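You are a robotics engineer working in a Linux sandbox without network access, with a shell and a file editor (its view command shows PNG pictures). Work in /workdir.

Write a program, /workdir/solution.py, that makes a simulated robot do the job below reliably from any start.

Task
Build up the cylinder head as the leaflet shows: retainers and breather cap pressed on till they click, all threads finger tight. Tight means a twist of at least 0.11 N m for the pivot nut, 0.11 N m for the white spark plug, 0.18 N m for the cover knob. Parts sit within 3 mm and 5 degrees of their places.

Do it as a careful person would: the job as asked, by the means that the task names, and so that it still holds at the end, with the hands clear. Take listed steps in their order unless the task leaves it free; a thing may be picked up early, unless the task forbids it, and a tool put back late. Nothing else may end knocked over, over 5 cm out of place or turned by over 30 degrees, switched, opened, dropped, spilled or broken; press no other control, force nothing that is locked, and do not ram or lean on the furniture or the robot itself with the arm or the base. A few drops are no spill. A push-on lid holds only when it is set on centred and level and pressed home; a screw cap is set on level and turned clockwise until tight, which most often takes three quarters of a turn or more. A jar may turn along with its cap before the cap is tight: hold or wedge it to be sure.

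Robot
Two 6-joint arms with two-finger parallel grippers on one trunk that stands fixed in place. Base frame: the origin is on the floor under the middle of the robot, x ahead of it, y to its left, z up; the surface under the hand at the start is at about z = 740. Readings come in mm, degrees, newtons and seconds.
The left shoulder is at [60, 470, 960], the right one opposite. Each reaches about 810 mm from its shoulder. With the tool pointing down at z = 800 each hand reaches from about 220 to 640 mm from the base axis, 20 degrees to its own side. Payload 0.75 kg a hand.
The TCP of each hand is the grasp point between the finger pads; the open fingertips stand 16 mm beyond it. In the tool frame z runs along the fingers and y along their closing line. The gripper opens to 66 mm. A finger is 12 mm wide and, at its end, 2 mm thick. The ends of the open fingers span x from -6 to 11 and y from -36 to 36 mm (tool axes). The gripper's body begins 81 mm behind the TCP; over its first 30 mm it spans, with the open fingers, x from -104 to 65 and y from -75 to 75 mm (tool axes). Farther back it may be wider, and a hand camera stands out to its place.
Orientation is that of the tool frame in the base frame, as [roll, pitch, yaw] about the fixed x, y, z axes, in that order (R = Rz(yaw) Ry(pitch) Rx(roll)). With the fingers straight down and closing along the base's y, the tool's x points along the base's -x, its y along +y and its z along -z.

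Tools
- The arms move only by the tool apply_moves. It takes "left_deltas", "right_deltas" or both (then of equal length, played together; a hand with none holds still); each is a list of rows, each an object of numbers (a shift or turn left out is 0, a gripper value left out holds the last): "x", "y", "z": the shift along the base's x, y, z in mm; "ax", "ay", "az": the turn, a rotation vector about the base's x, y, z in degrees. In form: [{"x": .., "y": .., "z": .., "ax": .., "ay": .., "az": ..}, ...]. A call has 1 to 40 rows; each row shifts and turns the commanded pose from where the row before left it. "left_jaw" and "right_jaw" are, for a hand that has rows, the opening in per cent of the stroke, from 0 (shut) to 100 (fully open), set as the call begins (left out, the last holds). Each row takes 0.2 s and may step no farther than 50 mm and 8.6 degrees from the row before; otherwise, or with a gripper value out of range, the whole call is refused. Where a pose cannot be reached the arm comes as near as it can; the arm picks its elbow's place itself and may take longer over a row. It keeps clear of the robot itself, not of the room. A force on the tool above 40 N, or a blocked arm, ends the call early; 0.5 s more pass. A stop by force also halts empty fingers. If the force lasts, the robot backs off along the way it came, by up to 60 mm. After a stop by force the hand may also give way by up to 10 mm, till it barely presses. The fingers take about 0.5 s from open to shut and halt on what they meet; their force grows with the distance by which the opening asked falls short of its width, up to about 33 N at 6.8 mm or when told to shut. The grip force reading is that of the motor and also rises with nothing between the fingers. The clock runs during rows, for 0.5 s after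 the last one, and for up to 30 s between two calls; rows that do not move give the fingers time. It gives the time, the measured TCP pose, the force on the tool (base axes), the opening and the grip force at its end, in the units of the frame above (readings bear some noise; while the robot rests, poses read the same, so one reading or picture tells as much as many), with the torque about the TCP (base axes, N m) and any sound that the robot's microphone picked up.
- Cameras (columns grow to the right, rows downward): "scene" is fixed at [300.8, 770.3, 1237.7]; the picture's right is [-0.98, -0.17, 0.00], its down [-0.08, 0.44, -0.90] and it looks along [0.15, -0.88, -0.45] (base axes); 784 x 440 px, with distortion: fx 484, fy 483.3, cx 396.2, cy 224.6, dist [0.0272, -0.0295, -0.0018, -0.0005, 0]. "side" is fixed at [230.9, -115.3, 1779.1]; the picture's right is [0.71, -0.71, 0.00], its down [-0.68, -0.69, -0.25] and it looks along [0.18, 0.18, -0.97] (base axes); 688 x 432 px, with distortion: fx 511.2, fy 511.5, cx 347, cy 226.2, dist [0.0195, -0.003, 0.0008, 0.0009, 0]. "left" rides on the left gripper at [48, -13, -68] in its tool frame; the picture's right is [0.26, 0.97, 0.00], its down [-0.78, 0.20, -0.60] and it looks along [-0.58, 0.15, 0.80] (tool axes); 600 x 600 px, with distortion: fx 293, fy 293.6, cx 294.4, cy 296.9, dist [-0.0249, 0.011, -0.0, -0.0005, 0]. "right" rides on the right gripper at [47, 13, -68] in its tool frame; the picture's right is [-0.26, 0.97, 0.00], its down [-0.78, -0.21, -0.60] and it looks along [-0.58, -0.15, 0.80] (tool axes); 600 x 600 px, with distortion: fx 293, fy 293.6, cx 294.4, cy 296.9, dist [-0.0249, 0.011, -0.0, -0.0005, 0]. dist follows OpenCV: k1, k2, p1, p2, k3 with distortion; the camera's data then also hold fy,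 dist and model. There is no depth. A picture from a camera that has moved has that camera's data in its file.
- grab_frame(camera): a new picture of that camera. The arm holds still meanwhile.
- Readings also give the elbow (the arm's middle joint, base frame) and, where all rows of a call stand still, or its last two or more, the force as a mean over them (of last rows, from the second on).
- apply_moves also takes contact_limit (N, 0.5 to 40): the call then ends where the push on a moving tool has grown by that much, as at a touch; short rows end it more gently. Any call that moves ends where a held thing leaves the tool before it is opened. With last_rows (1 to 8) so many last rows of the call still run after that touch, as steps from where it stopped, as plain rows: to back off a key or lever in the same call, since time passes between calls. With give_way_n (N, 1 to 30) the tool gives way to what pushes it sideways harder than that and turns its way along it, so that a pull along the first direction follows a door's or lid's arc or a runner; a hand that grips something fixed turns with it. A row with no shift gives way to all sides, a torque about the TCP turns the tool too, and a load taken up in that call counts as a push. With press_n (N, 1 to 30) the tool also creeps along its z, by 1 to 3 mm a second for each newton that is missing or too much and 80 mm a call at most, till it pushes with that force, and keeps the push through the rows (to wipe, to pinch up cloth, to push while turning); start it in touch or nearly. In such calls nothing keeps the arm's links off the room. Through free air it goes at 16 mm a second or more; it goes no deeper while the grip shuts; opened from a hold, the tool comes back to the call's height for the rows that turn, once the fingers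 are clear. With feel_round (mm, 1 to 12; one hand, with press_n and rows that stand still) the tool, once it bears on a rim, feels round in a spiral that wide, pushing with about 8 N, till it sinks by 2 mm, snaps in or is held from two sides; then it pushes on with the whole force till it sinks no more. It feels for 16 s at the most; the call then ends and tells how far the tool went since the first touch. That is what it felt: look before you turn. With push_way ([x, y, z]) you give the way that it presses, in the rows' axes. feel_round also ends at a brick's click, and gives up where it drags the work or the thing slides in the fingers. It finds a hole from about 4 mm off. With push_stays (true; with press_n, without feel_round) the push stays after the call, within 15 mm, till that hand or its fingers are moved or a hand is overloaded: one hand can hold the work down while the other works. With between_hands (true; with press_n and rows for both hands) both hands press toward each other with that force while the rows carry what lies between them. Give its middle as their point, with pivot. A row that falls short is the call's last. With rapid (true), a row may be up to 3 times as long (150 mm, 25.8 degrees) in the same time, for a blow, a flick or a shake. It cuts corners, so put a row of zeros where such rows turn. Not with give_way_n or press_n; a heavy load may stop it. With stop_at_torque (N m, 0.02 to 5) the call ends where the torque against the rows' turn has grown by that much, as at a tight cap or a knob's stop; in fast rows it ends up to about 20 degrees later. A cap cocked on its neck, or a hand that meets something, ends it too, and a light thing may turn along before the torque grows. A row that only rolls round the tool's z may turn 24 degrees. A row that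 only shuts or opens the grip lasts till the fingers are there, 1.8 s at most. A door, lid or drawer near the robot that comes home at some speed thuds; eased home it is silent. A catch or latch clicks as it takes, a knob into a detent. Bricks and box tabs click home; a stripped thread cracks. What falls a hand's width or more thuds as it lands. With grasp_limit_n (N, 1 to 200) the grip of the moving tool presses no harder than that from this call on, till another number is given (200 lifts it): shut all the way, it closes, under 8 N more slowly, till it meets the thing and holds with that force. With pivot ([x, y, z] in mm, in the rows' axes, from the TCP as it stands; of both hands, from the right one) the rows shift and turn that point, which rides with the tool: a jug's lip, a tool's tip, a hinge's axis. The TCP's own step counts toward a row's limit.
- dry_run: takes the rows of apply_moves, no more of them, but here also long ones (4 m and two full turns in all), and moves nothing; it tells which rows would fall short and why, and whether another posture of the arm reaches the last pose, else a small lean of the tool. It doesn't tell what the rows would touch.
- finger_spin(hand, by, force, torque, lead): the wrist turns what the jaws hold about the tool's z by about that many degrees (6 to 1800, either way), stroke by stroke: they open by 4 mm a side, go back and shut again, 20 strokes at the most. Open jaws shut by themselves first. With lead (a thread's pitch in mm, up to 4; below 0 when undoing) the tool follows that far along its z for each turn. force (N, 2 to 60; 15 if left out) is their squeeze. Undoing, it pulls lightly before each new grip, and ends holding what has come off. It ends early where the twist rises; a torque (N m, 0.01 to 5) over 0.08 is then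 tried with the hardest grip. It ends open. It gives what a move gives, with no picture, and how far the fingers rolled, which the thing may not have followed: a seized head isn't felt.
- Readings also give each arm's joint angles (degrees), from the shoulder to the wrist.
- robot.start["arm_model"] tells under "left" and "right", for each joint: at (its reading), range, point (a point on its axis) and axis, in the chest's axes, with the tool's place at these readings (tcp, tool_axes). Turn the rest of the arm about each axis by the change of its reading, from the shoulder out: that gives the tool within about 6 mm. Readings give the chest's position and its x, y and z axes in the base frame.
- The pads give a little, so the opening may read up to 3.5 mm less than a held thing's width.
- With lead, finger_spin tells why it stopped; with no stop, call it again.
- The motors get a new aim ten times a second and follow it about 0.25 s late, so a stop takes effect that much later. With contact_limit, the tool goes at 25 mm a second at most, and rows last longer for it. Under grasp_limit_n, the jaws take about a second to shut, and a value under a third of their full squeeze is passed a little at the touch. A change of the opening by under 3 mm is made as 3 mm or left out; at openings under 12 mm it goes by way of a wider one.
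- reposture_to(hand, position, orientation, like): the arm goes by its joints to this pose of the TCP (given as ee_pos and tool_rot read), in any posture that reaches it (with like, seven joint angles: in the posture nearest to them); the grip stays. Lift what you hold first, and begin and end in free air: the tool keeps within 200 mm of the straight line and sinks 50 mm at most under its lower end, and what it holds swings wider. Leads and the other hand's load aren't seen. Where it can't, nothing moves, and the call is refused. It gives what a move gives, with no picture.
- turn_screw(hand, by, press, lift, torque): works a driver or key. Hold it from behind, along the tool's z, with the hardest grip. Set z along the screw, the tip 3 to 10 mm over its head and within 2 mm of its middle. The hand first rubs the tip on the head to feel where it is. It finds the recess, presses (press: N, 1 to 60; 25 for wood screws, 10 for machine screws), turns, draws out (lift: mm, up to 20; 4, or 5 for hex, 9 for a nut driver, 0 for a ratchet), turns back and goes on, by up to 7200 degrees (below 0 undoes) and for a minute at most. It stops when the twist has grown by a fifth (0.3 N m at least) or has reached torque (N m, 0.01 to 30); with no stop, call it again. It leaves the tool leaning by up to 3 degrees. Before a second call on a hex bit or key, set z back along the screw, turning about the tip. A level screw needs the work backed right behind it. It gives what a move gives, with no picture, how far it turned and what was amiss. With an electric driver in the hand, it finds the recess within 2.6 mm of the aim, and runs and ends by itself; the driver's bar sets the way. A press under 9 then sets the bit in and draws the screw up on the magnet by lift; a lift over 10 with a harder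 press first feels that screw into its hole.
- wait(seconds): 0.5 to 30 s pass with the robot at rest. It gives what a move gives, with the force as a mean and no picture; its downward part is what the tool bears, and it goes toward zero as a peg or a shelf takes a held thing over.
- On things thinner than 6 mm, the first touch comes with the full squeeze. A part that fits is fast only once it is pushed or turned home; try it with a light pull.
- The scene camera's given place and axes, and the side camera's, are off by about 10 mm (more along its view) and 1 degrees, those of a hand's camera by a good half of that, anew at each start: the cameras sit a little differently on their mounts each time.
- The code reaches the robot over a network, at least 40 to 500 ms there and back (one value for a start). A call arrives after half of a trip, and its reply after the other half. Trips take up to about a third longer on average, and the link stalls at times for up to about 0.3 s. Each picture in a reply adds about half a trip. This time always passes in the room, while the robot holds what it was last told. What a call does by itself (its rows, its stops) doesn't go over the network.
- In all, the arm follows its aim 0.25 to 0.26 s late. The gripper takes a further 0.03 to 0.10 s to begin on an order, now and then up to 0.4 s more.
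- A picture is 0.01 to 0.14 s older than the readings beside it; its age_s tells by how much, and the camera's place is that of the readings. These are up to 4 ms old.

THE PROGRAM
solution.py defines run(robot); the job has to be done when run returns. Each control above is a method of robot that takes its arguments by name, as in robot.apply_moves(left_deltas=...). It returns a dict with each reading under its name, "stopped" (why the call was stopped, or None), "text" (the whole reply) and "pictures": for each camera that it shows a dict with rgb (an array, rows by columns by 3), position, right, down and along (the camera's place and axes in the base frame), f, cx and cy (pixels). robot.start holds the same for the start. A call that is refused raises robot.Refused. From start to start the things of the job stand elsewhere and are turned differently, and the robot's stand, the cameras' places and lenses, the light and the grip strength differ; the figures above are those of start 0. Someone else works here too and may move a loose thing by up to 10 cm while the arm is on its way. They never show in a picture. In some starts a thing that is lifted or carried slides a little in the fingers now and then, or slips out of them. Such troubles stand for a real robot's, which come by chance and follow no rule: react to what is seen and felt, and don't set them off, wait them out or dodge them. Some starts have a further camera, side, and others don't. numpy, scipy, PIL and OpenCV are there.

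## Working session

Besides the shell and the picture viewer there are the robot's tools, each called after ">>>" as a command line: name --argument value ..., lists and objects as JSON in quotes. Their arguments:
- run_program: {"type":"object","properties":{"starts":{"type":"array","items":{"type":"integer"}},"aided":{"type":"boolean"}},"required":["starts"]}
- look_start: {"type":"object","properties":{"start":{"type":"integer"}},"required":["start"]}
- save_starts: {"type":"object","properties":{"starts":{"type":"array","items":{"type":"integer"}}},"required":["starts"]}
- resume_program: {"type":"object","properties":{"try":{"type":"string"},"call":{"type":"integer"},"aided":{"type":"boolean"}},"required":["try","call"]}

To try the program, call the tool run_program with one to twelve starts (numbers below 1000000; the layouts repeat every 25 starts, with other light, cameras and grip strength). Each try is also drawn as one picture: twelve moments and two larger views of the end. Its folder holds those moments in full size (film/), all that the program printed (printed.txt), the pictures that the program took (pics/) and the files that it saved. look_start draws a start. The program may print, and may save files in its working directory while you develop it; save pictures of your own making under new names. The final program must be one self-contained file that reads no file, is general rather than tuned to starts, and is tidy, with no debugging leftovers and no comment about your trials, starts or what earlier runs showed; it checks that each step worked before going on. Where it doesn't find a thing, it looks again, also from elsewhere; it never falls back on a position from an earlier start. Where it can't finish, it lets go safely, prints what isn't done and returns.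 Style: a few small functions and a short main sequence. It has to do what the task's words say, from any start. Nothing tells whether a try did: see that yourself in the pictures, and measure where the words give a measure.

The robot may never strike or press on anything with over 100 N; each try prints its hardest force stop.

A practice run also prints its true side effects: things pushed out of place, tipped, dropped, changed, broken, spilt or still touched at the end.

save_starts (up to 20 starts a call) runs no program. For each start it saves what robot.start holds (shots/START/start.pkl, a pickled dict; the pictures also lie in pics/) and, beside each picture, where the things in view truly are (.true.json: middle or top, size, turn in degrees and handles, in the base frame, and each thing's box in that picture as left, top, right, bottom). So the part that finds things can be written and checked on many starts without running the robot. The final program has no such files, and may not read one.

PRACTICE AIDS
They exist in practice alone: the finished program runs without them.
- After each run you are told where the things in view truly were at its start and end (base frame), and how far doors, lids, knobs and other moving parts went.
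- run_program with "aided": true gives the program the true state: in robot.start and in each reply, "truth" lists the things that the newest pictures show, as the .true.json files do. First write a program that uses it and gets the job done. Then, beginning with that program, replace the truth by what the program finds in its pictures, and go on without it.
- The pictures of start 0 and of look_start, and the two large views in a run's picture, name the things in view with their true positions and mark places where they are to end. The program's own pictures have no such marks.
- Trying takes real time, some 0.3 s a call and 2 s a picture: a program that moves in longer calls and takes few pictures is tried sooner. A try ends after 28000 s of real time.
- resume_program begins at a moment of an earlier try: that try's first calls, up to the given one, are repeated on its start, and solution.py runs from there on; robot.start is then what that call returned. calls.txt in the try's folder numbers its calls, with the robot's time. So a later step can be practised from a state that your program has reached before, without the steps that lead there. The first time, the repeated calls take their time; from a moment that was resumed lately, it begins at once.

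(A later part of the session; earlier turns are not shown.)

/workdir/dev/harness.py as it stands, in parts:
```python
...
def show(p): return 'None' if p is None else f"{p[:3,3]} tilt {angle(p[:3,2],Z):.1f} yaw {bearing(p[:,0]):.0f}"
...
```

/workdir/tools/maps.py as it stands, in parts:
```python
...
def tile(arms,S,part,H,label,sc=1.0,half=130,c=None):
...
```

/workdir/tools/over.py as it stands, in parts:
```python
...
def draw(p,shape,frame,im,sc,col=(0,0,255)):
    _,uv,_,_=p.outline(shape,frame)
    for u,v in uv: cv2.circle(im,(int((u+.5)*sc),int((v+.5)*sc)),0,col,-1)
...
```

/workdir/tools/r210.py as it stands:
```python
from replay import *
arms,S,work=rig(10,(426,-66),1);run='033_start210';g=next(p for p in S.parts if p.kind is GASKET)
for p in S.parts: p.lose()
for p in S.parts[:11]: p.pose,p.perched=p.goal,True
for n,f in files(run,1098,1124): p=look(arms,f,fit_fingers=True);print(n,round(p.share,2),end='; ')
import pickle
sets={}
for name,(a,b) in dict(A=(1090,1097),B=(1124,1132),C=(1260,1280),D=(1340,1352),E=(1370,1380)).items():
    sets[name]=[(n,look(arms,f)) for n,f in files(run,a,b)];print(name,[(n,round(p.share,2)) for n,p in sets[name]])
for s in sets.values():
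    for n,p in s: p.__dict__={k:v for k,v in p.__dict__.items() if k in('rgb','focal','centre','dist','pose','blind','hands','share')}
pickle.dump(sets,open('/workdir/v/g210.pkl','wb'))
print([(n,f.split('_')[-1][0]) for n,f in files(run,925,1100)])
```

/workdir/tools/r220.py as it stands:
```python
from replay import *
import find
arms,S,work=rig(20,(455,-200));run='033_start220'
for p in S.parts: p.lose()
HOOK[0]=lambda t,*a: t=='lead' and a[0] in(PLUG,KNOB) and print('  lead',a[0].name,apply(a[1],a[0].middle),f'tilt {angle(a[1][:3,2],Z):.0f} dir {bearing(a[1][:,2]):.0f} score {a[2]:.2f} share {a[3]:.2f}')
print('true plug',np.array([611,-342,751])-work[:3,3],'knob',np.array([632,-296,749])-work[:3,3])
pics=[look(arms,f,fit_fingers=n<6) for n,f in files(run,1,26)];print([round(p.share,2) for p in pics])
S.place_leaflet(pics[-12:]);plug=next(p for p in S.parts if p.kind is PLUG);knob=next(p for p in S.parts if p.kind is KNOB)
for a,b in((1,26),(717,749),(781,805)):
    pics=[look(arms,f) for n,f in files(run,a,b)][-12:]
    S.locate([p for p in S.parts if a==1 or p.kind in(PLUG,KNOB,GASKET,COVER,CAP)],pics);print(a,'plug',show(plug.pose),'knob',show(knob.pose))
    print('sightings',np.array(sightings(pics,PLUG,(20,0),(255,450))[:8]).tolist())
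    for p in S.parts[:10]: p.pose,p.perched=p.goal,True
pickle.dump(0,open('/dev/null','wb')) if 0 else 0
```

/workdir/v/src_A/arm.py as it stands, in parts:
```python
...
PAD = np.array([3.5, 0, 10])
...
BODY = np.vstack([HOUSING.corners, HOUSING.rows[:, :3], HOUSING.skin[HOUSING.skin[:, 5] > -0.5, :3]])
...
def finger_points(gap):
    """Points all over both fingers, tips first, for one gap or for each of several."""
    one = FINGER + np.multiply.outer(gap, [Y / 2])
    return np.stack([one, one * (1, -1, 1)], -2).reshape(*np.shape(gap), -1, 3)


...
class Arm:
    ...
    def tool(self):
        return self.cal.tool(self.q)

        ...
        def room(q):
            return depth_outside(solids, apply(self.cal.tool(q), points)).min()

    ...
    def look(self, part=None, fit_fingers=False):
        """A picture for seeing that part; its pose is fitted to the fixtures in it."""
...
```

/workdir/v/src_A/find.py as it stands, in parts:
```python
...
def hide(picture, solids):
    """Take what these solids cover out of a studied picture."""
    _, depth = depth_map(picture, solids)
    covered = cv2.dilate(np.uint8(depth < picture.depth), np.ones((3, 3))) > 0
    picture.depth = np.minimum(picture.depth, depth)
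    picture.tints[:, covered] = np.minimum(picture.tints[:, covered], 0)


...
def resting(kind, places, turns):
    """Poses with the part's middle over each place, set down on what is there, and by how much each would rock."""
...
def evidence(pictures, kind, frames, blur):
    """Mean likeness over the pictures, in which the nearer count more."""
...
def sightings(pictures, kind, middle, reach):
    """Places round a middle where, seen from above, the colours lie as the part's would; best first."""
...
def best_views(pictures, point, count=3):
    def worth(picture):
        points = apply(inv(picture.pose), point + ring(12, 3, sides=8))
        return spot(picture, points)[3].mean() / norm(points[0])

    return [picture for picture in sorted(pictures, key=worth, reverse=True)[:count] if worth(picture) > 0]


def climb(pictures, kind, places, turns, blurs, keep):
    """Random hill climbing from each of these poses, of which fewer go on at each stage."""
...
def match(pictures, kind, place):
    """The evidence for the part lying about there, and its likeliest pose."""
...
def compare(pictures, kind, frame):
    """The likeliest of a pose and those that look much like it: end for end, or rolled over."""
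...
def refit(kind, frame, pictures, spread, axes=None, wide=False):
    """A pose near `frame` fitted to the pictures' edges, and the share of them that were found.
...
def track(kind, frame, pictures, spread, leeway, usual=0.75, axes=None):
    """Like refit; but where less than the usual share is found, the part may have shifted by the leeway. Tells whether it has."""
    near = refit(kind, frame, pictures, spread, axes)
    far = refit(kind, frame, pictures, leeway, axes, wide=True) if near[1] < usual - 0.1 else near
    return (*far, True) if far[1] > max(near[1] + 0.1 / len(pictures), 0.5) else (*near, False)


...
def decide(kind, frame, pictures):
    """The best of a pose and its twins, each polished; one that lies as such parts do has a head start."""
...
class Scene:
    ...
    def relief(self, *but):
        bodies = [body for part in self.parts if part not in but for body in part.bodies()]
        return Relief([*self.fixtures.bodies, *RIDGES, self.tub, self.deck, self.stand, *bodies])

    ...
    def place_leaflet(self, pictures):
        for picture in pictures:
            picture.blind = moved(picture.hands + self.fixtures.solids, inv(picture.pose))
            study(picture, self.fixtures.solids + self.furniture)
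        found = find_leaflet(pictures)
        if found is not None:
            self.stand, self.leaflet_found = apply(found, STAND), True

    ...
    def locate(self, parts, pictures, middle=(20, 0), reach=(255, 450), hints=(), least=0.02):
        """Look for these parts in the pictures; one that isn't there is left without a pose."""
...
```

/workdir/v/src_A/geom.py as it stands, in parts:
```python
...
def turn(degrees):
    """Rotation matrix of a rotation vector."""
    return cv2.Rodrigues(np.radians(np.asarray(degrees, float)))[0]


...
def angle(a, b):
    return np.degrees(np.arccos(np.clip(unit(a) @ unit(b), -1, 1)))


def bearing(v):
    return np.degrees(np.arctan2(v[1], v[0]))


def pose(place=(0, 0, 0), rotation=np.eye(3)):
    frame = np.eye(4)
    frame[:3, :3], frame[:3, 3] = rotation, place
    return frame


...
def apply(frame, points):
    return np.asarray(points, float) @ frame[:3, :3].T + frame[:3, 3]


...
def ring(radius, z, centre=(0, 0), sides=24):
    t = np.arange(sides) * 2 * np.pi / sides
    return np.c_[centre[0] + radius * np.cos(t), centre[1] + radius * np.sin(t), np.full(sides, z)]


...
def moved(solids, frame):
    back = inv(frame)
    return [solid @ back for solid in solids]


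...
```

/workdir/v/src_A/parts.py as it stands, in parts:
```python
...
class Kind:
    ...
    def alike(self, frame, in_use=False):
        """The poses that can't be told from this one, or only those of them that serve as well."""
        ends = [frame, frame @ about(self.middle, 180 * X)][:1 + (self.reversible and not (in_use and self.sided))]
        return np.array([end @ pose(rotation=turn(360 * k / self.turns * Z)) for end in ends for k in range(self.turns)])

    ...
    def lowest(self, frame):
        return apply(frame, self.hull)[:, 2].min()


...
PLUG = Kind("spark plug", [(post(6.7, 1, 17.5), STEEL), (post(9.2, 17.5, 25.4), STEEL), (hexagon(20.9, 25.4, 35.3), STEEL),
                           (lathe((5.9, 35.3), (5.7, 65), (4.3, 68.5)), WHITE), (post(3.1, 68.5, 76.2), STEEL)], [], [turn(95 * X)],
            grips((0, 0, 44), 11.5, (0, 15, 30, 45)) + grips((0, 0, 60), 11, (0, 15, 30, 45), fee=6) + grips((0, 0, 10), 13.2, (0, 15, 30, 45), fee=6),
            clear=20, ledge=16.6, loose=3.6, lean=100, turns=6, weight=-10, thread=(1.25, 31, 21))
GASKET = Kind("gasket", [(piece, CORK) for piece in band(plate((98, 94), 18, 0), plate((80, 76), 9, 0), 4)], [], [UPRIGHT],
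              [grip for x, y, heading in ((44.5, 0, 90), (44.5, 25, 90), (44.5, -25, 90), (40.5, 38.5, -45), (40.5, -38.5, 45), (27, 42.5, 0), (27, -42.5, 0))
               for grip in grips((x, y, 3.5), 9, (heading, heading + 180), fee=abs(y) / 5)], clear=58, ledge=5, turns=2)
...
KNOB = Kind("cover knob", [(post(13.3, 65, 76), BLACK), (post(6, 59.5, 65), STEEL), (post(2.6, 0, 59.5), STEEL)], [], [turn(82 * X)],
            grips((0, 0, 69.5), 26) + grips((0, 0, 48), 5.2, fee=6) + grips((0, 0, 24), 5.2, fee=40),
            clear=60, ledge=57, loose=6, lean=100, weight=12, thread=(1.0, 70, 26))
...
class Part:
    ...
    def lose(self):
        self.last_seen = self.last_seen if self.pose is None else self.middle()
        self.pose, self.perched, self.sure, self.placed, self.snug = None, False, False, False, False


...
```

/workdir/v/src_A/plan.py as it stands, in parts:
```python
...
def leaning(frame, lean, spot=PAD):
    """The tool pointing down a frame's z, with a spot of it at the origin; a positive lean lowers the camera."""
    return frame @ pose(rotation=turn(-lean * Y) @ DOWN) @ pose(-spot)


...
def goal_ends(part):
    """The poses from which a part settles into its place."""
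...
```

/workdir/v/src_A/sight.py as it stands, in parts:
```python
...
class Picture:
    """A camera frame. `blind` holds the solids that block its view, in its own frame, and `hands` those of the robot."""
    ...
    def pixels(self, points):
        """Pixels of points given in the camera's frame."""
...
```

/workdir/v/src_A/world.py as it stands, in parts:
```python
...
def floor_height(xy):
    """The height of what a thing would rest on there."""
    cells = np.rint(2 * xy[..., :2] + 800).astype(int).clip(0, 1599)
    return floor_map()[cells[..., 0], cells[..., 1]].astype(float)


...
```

```bash
cd /workdir; mv tools/replay.py tools/offl.py; sed -i 's/from replay import/from offl import/' tools/r220.py tools/r210.py; find . -name "replay*" -not -path "./runs/*"; cat tools/surv.py | head -14; grep -n "replay" tools/*.py | cut -c1-80 | head -20
```

```text
import sys; sys.path[:0]=['/workdir/tools','/workdir/dev']
from replay import *
from find import *
NAMES={'valve spring':SPRING,'spring retainer':RETAINER,'push rod':ROD,'rocker arm':ROCKER,'pivot nut':NUT,'white spark plug':PLUG,'cork gasket':GASKET,'rocker cover':COVER,'cover knob':KNOB,'breather cap':CAP}
RUNS={int(d.split('start')[1])%25:d for d in sorted(glob.glob('/workdir/runs/02[01]_*'))}
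def things(t): return t['things'] if isinstance(t,dict) else t
def survey(L):
    d=RUNS[L];S=pickle.load(open(d+'/survey.pkl','rb'))
    fs=[f for f in sorted(glob.glob(d+'/pics/*.png'),key=lambda f:int(f.split('/')[-1].split('_')[0])) if '/000_' not in f][-len(S):]
    P=[];T={}
    for f,e in zip(fs,S):
        p=load(f);p.pose=e['pose'];p.blind=e['blind'];p.hands=moved(p.blind,p.pose);p.share=e['share'];p.f=f;p.side=e['side'];P.append(p)
        for t in things(e['truth']):
            c=np.array(t['centre'])-e['H']
tools/board.py:2:from replay import *
tools/dq.py:2:from replay import *
tools/fingfit.py:2:from replay import *
tools/g3.py:1:"""g3.py run...: replay the in-hand tracking offline and compare w
tools/over.py:3:from replay import load,glob,json,pickle
tools/rect.py:2:from replay import *
tools/surv.py:2:from replay import *
tools/trackall.py:2:from replay import *
```

```bash
cd /workdir; cat > tools/replay.py <<'E'
import sys,glob,json,pickle,time,os; sys.path[:0]=['/workdir/src']
from find import *
np.set_printoptions(suppress=True,linewidth=220,precision=1)
def load(f):
    d=json.load(open(f[:-4]+'.json'));d['rgb']=cv2.imread(f)[...,::-1];return Picture(d)
def shoulder(s): return np.array([60,470 if s=='left' else -470,960.])
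E
grep -n "def shoulder\|def start_truth\|^MOUNT" tools/*.py src/*.py; export OMP_NUM_THREADS=1 OPENBLAS_NUM_THREADS=1; (timeout 200 python3 tools/r220.py > v/a.txt 2>&1 & timeout 200 python3 tools/r210.py > v/b.txt 2>&1; wait); cat v/a.txt v/b.txt | cut -c1-1500
```

```text
tools/replay.py:6:def shoulder(s): return np.array([60,470 if s=='left' else -470,960.])
tools/surv.py:23:def start_truth(L):
Traceback (most recent call last):
  File "/workdir/tools/r220.py", line 3, in <module>
    arms,S,work=rig(20,(455,-200));run='033_start220'
                ~~~^^^^^^^^^^^^^^^
  File "/workdir/tools/offl.py", line 9, in rig
    arms,S,H=p1.team_for(L);F=Fake();work=pose((*head,750),turn(yaw*Z))
             ~~~~~~~~~~~^^^
  File "/workdir/tools/p1.py", line 14, in team_for
    a=Arm.__new__(Arm);a.side=s;a.shoulder=shoulder(s);a.mount=MOUNT[s];a.scene=S;a.cal=Calibration(pose(-a.shoulder)@work,a.mount);a.q=np.array([-10*np.sign(a.shoulder[1]),-25,125,0,70,0]);a.whim=np.zeros(6);a.held=None;arms.append(a)
                                                               ^^^^^
NameError: name 'MOUNT' is not defined. Did you mean: 'FOUND'?
Traceback (most recent call last):
  File "/workdir/tools/r210.py", line 2, in <module>
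    arms,S,work=rig(10,(426,-66),1);run='033_start210';g=next(p for p in S.parts if p.kind is GASKET)
                ~~~^^^^^^^^^^^^^^^^
  File "/workdir/tools/offl.py", line 9, in rig
    arms,S,H=p1.team_for(L);F=Fake();work=pose((*head,750),turn(yaw*Z))
             ~~~~~~~~~~~^^^
  File "/workdir/tools/p1.py", line 14, in team_for
    a=Arm.__new__(Arm);a.side=s;a.shoulder=shoulder(s);a.mount=MOUNT[s];a.scene=S;a.cal=Calibration(pose(-a.shoulder)@work,a.mount);a.q=np.array([-10*np.sign(a.shoulder[1]),-25,125,0,70,0]);a.whim=np.zeros(6);a.held=None;arms.append(a)
                                                               ^^^^^
NameError: name 'MOUNT' is not defined. Did you mean: 'FOUND'?
```

```bash
cd /workdir; cat >> tools/replay.py <<'E'
def _mount(s):
    st=pickle.load(open('/workdir/shots/0/start.pkl','rb'));r,p,y=st[s+'_tool_rot']
    return inv(pose(st[s+'_ee_pos'],turn(y*Z)@turn(p*Y)@turn(r*X)))@Picture(st['pictures'][s]).pose
MOUNT={s:_mount(s) for s in('left','right')}
E
sed -n '/^class Arm/,/    def read/p' src/arm.py | grep -n mount; cat >> tools/offl.py <<'E'
def own_mounts(arms,run):
    "mounts are the given ones: the same at each start"
E
export OMP_NUM_THREADS=1 OPENBLAS_NUM_THREADS=1; (timeout 200 python3 tools/r220.py > v/a.txt 2>&1 & timeout 200 python3 tools/r210.py > v/b.txt 2>&1; wait); cat v/a.txt v/b.txt | cut -c1-1500
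```

```text
10:        self.mount = inv(pose(self.shoulder) @ forward(self.q)) @ Picture(start["pictures"][side]).pose
13:        self.scene, self.mate, self.cal = scene, mate, Calibration(pose(-self.shoulder) @ work, self.mount)
true plug [ 156. -142.    1.] knob [177. -96.  -1.]
[np.float64(0.98), np.float64(0.88), np.float64(0.98), np.float64(0.94), np.float64(0.92), np.float64(0.9), np.float64(0.84), np.float64(0.86), np.float64(0.97)]
  lead spark plug [-107.3    0.9   12.9] tilt 79 dir -79 score 0.10 share 0.49
  lead spark plug [ 172.5 -137.2    1.6] tilt 89 dir -73 score 0.00 share 0.42
  lead spark plug [-150.5   -5.3   13.6] tilt 81 dir -101 score 0.09 share 0.51
  lead cover knob [177.6 -96.4  -0. ] tilt 80 dir -108 score 0.15 share 0.69
  lead cover knob [ 137.5 -138.9   25.5] tilt 88 dir 16 score 0.11 share 0.42
  lead cover knob [240.  258.6  -0.3] tilt 84 dir 7 score 0.00 share 0.49
  lead cover knob [-40.7 184.8  12.1] tilt 99 dir -92 score 0.08 share 0.62
1 plug None knob [189.1 -60.8  -6.5] tilt 80.1 yaw 72
sightings [[167.0, -142.0], [121.0, -144.0], [239.0, 252.0], [71.0, -450.0], [275.0, 258.0], [181.0, -108.0], [-167.0, -2.0], [201.0, 170.0]]
  lead spark plug [ 174.6 -138.2    1.9] tilt 96 dir -78 score 0.04 share 0.40
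  lead spark plug [  71.6 -462.2    0.9] tilt 87 dir 88 score 0.02 share 0.30
  lead spark plug [ 241.  -408.6    3. ] tilt 78 dir 0 score 0.02 share 0.49
  lead cover knob [179.1 -97.   -0.8] tilt 79 dir -107 score 0.24 share 0.80
  lead cover knob [ 143.2 -142.1    3.8] tilt 92 dir 29 score 0.13 share 0.54
  lead cover knob [ 199.8 -117.7   -1.3] tilt 80 dir -161 score 0.01 share 0.39
717 plug None knob [190.1 -61.4  -7.9] tilt 79.2 yaw 73
sightings [[71.0, -450.0], [159.0, -142.0], [241.0, -410.0], [275.0, -392.0], [213.0, 244.0], [125.0, -150.0], [275.0, 260.0], [-171.0, 4.0]]
  lead cover knob [179.8 -96.5  -1. ] tilt 79 dir -106 score 0.22 share 0.79
  lead cover knob [ 138.4 -136.7   25.3] tilt 81 dir 12 score 0.08 share 0.40
  lead cover knob [ 201.7 -140.9   -0.8] tilt 85 dir 158 score 0.01 share 0.39
781 plug None knob [190.1 -60.7  -8.3] tilt 78.9 yaw 74
sightings [[171.0, -144.0], [123.0, -146.0], [59.0, -450.0], [213.0, 244.0], [99.0, -414.0], [163.0, -414.0], [237.0, 250.0], [211.0, -414.0]]
1098 0.84; 1102 0.75; 1104 0.86; 1106 0.89; 1108 0.99; 1110 0.87; 1112 0.68; 1114 0.8; 1117 0.82; 1119 0.9; 1121 0.82; A [(1090, np.float64(0.29)), (1096, np.float64(0.86))]
B [(1125, np.float64(0.76)), (1127, np.float64(0.8)), (1129, np.float64(0.83)), (1131, np.float64(0.78))]
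C [(1260, np.float64(0.84)), (1262, np.float64(0.91)), (1264, np.float64(0.99)), (1266, np.float64(0.98)), (1268, np.float64(0.77)), (1271, np.float64(0.85)), (1273, np.float64(0.83)), (1275, np.float64(0.78)), (1277, np.float64(0.8)), (1279, np.float64(0.77))]
D [(1340, np.float64(0.65)), (1342, np.float64(0.72)), (1344, np.float64(0.72)), (1346, np.float64(0.77)), (1350, np.float64(0.83)), (1352, np.float64(0.84))]
E [(1373, np.float64(0.77)), (1375, np.float64(0.71)), (1378, np.float64(0.8)), (1380, np.float64(0.86))]
[(926, 'r'), (928, 'l'), (930, 'r'), (931, 'l'), (933, 'r'), (934, 'l'), (936, 'r'), (937, 'l'), (939, 'r'), (940, 'l'), (942, 'r'), (943, 'l'), (945, 'r'), (946, 'l'), (948, 'r'), (949, 'l'), (951, 'r'), (952, 'l'), (954, 'r'), (955, 'l'), (957, 'r'), (958, 'l'), (960, 'r'), (961, 'l'), (963, 'r'), (964, 'l'), (966, 'r'), (967, 'l'), (969, 'r'), (970, 'l'), (972, 'r'), (973, 'l'), (975, 'r'), (976, 'l'), (978, 'r'), (979, 'l'), (981, 'r'), (982, 'l'), (984, 'r'), (985, 'l'), (987, 'r'), (988, 'l'), (990, 'r'), (991, 'l'), (993, 'r'), (994, 'l'), (996, 'r'), (997, 'l'), (999, 'r'), (1000, 'l'), (1002, 'r'), (1003, 'l'), (1005, 'r'), (1006, 'l'), (1008, 'r'), (1009, 'l'), (1011, 'r'), (1012, 'l'), (1014, 'r'), (1015, 'l'), (1017, 'r'), (1018, 'l'), (1020, 'r'), (1021, 'l'), (1023, 'r'), (1024, 'l'), (1026, 'r'), (1027, 'l'), (1030, 'r'), (1031, 'l'), (1033, 'r'), (1034, 'l'), (1036, 'r'), (1037, 'l'), (1039, 'r'), (1040, 'l'), (1042, 'r'), (1043, 'l'), (1045, 'r'), (1046, 'l'), (1048, 'r'), (1049, 'l'), (1051, 'r'), (1052, 'l'), (1054, 'r'), (1055, 'l'), (1057, 'r'), (1058, 'l'), (1060, 'r'), (1061, 'l'), (1063, 'r'), (1064, 'l'), (1066, 'r'), (1067, 'l'), (1070, 'r'), (1071, 'l'), (1075, 'r'), (1076, 'l'), (1080, 'r'), (1084, 'r'), (1090, 'r'), (1096, 'r'),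 (1098, 'r')]
```

```bash
cd /workdir; sed -n '88,93p' src/parts.py; grep -n "def floor_height" -A12 src/world.py; grep -n "^BOARD" src/world.py; cat > tools/r220b.py <<'E'
from offl import *
import pickle,os
arms,S,work=rig(20,(455,-200));run='033_start220'
for p in S.parts: p.lose()
pics=[look(arms,f,fit_fingers=n<6) for n,f in files(run,1,26)];S.place_leaflet(pics)
for p in S.parts[:10]: p.pose,p.perched=p.goal,True
sets=[]
for a,b in((717,749),(781,805),(810,835),(690,714)):
    pics=[look(arms,f) for n,f in files(run,a,b)][-12:];S.locate([],pics);sets.append(best_views(pics,np.array([156,-142,0.]),4))
pickle.dump(sets,open('v/p220.pkl','wb'))
ims=[]
for pics in sets:
    pics=pics[:3];R=turn(0*Z)@turn(90*Y);f=pose(np.array([156,-142,1.])-R@PLUG.middle,R)
    f,sh=refit(PLUG,f,pics,(5,5,2,5,5,20),wide=True);print('fit',apply(f,PLUG.middle),f[:3,2]*57,sh,'ev',evidence(pics,PLUG,f[None],.6),evidence(pics,PLUG,f[None],3)*100,'tip x',apply(f,PLUG.hull)[:,0].min())
    g,rock=resting(PLUG,apply(f,PLUG.middle)[None,:2],f[None,:3,:3]);print('  rest',apply(g[0],PLUG.middle),rock,evidence(pics,PLUG,g,.6)*100,evidence(pics,PLUG,f[None],.6)*100)
    p=pics[0];im=draw(p,[(PLUG,f)]);u=p.pixels(apply(inv(p.pose),apply(f,PLUG.middle)));c=lambda im:cv2.resize(cv2.getRectSubPix(im,(150,150),tuple(map(float,u))),(300,300))
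    ims.append(np.hstack([c(im)]+[c(cv2.cvtColor(np.uint8(127+127*np.float32(p.tints[k])),cv2.COLOR_GRAY2BGR)) for k in sorted(set(PLUG.tints))]))
print(sorted(set(PLUG.tints)));cv2.imwrite('v/c1.png',np.vstack(ims))
E
export OMP_NUM_THREADS=1 OPENBLAS_NUM_THREADS=1; python3 tools/r220b.py
```

```text
           grips((0, 0, 8.5), 13.5) + grips((0, 0, 7), 15.7, (30,), fee=8), clear=13, ledge=9.8, loose=8, topple=22, turns=6,
           twins=(X,), thread=(1.25, 9.6, 13.5))
PLUG = Kind("spark plug", [(post(6.7, 1, 17.5), STEEL), (post(9.2, 17.5, 25.4), STEEL), (hexagon(20.9, 25.4, 35.3), STEEL),
                           (lathe((5.9, 35.3), (5.7, 65), (4.3, 68.5)), WHITE), (post(3.1, 68.5, 76.2), STEEL)], [], [turn(95 * X)],
            grips((0, 0, 44), 11.5, (0, 15, 30, 45)) + grips((0, 0, 60), 11, (0, 15, 30, 45), fee=6) + grips((0, 0, 10), 13.2, (0, 15, 30, 45), fee=6),
            clear=20, ledge=16.6, loose=3.6, lean=100, turns=6, weight=-10, thread=(1.25, 31, 21))
46:def floor_height(xy):
47-    """The height of what a thing would rest on there."""
48-    cells = np.rint(2 * xy[..., :2] + 800).astype(int).clip(0, 1599)
49-    return floor_map()[cells[..., 0], cells[..., 1]].astype(float)
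50-
51-
52-class Relief:
53-    """A height map of convex bodies on the table, also widened by several margins."""
54-
55-    CELL, SIZE, MARGINS = 1.5, np.array([640, 1000]), np.float32([-1.5, 0, 1.5, 3, 4.5, 7.5, 12, 24])
56-
57-    def __init__(self, bodies):
58-        top, sky = np.full(self.SIZE, -BOARD_THICK, np.float32), 1e6 * Z
6:BOARD_SIZE, BOARD_MIDDLE, BOARD_THICK = (309, 721), (-30.1, 0), 10
fit [ 158.  -142.6    0.6] [56.3  0.7 -8.8] 0.8142414860681114 ev [0.1] [29.3] tip x 119.7905613453985
  rest [ 158.  -142.6    1.1] [0.] [11.6] [10.7]
fit [ 157.9 -142.3    0.5] [56.2  0.9 -9.3] 0.8023630504833512 ev [0.1] [33.5] tip x 119.73021395242593
  rest [ 157.9 -142.3    0.9] [0.2] [15.1] [15.]
fit [ 158.  -142.8    0.5] [56.3  0.4 -8.6] 0.832183908045977 ev [0.1] [21.7] tip x 119.86941936465553
  rest [ 158.  -142.8    1.2] [0.2] [8.9] [7.5]
fit [ 158.1 -142.4    0.4] [56.4  1.  -8.4] 0.81855249745158 ev [0.1] [28.9] tip x 119.96905247645036
  rest [ 158.1 -142.4    1.3] [0.3] [12.2] [13.4]
[np.int64(5), np.int64(6)]
```

View /workdir/v/c1.png

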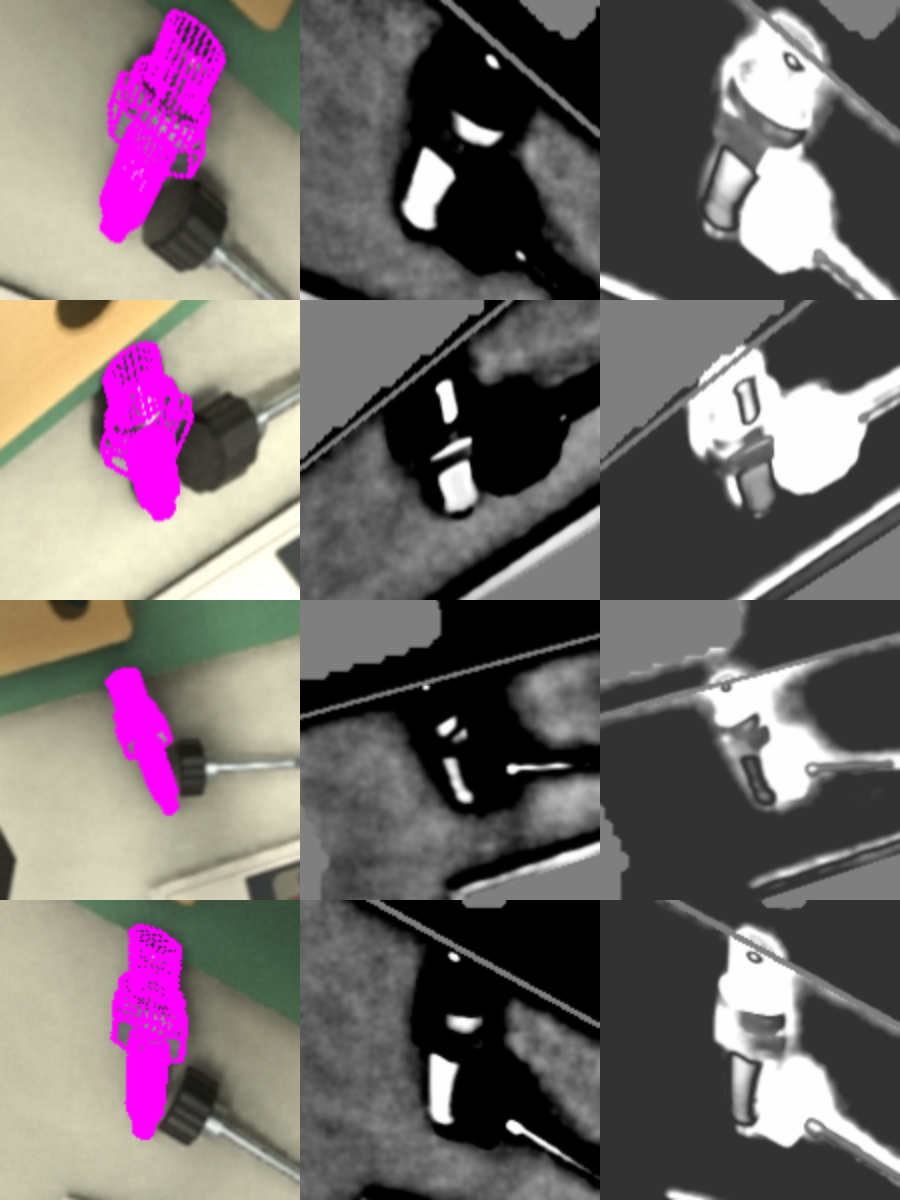

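```bash
cd /workdir; cat > tools/r220c.py <<'E'
from offl import *
import pickle,time,find,copy
sets=pickle.load(open('v/p220.pkl','rb'))
def match2(pictures, kind, place, spread):
    pictures = best_views(pictures, np.r_[place, floor_height(place) + 5])
    leans = (0, 0.35, -0.35) if np.ptp(floor_height(place + ring(kind.size / 2, 0)[:, :2])) else (0,)
    turns = np.array([turn(yaw * Z) @ turn(np.degrees(lean) * np.cross(Z, rest @ kind.long) + 0) @ rest
                                  for rest in kind.rests for lean in leans for yaw in range(0, 360, 20)])
    spots=place+np.vstack([[0,0],ring(spread,0,sides=6)[:,:2]]) if spread else place[None]
    score, frame = climb(pictures, kind, np.repeat(spots,len(turns),0), Rotation.from_matrix(np.tile(turns,(len(spots),1,1))), np.geomspace(2 + kind.size / 25, 1, 6), (40, 24, 12, 6, 3, 1))
    return compare(pictures, kind, frame) if score > -0.1 else (score, frame)
for pics in sets:
  for hid in (0,1):
    if hid:
        sc,kf=match(pics,KNOB,np.array([179,-97.]));kf,_=decide(KNOB,kf,pics[:3])
        for p in pics: hide(p,moved(KNOB.shape.solids,kf))
    place=sightings(pics,PLUG,(160,-140),(60,60))[0]
    for spread in (0,10):
        t=time.time();sc,f=match2(pics,PLUG,place,spread);f,sh=decide(PLUG,f,pics[:3]);print(hid,spread,place,apply(f,PLUG.middle),f'dir {bearing(f[:,2]):.0f} {sc:.2f} {sh:.2f} t {time.time()-t:.1f}')
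E
cat > tools/r210b.py <<'E'
from offl import *
arms,S,work=rig(10,(426,-66),1);run='033_start210';g=next(p for p in S.parts if p.kind is GASKET)
for p in S.parts: p.lose()
for p in S.parts[:11]: p.pose,p.perched=p.goal,True
for n,f in files(run,1098,1124): p=look(arms,f,fit_fingers=True)
R,L=arms['right'],arms['left'];R.parked=L.parked=False
fs=files(run,905,1080);print([(n,f.split('_')[-1][0]) for n,f in fs[:16]])
fs=[x for x in fs if x[0]>=930];hold=None;ims=[]
for (n,f),(m,h) in zip(fs[::2],fs[1::2]):
    if m!=n+1: continue
    if n>972 and n%4 and n<1020: continue
    a=look(arms,f,g,gap=8.5);b=look(arms,h,g)
    if hold is None:
        c=[]
        for grip in GASKET.grips:
          for like in GASKET.alike(np.eye(4)):
            for lean in range(-45,46,9):
                fr=R.tool@inv(leaning(grip.frame,lean))
                if angle(fr[:3,2],Z)<25 and norm(fr[:2,3]-(18,0))<20: c.append((*refit(GASKET,fr,[a,b],(2,2,2,3,3,3))[::-1],grip.frame[:3,3],lean))
            break
        c.sort(key=lambda x:-x[0]);print([(round(x[0],2),x[2],x[3]) for x in c[:4]]);hold=inv(R.tool)@c[0][1]
    fr,sh,sl=track(GASKET,R.tool@hold,[a,b],(1,1,1,2,2,2),(4,4,4,10,10,10));hold=inv(R.tool)@fr
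    rel=S.relief(g);print(n,f'{a.share:.2f} {b.share:.2f} g',show(fr),'up',fr[:2,2]*57,f'{sh:.2f} low {GASKET.lowest(fr):.1f} pad',apply(R.tool,PAD),'z',R.tool[:3,2]*57,'room',rel.room(apply(R.tool,finger_points(8.5))[None]),rel.room(apply(R.tool,BODY)[None]))
    if n in(936,960,996): ims.append(np.vstack([draw(a,[(GASKET,fr)]),draw(b,[(GASKET,fr)])]))
cv2.imwrite('v/c2.png',cv2.resize(np.hstack(ims),None,fx=.8,fy=.8))
print([show(p) for p in goal_ends(g).poses])
E
export OMP_NUM_THREADS=1 OPENBLAS_NUM_THREADS=1; (timeout 200 python3 tools/r220c.py > v/a.txt 2>&1 & timeout 200 python3 tools/r210b.py > v/b.txt 2>&1; wait); cat v/a.txt v/b.txt | cut -c1-400
```

```text
0 0 [ 184. -108.] [ 172.4 -115.5    1.3] dir 82 -0.04 0.54 t 0.6
0 10 [ 184. -108.] [ 175.9 -114.9    2.1] dir 79 -0.04 0.45 t 0.5
1 0 [ 158. -142.] [ 157.9 -142.6    0.8] dir 1 0.16 0.82 t 0.4
1 10 [ 158. -142.] [ 157.7 -142.6    1.1] dir 1 0.16 0.83 t 0.7
0 0 [ 184. -110.] [ 182.9 -121.6    3. ] dir 24 0.02 0.48 t 0.6
0 10 [ 184. -110.] [ 185.1 -123.8    1.4] dir 12 0.06 0.54 t 0.5
1 0 [ 172. -142.] [ 157.3 -142.4    0.8] dir 1 0.10 0.80 t 0.4
1 10 [ 172. -142.] [ 157.1 -142.4    0.8] dir 1 0.15 0.80 t 0.5
0 0 [ 182. -106.] [ 172.3 -110.1    0.6] dir 65 -0.03 0.56 t 0.5
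0 10 [ 182. -106.] [ 172.4 -110.1    0.4] dir 65 -0.03 0.56 t 0.4
1 0 [ 156. -142.] [ 158.  -142.8    0.6] dir 0 0.15 0.84 t 0.4
1 10 [ 156. -142.] [ 158.  -142.8    0.6] dir 0 0.16 0.84 t 0.6
0 0 [ 184. -110.] [ 174.9 -108.8    1. ] dir 74 -0.05 0.53 t 0.4
0 10 [ 184. -110.] [ 172.9 -116.3    2.1] dir 80 -0.03 0.63 t 0.5
1 0 [ 156. -142.] [ 157.9 -142.4    0.9] dir 1 0.20 0.83 t 0.4
1 10 [ 156. -142.] [ 157.9 -142.4    0.9] dir 1 0.22 0.83 t 0.6
[(905, 'r'), (908, 'r'), (909, 'l'), (911, 'r'), (912, 'l'), (914, 'r'), (915, 'l'), (917, 'r'), (918, 'l'), (920, 'r'), (921, 'l'), (923, 'r'), (924, 'l'), (926, 'r'), (928, 'l'), (930, 'r')]
[]
Traceback (most recent call last):
  File "/workdir/tools/r210b.py", line 21, in <module>
    c.sort(key=lambda x:-x[0]);print([(round(x[0],2),x[2],x[3]) for x in c[:4]]);hold=inv(R.tool)@c[0][1]
                                                                                                  ~^^^
IndexError: list index out of range
```

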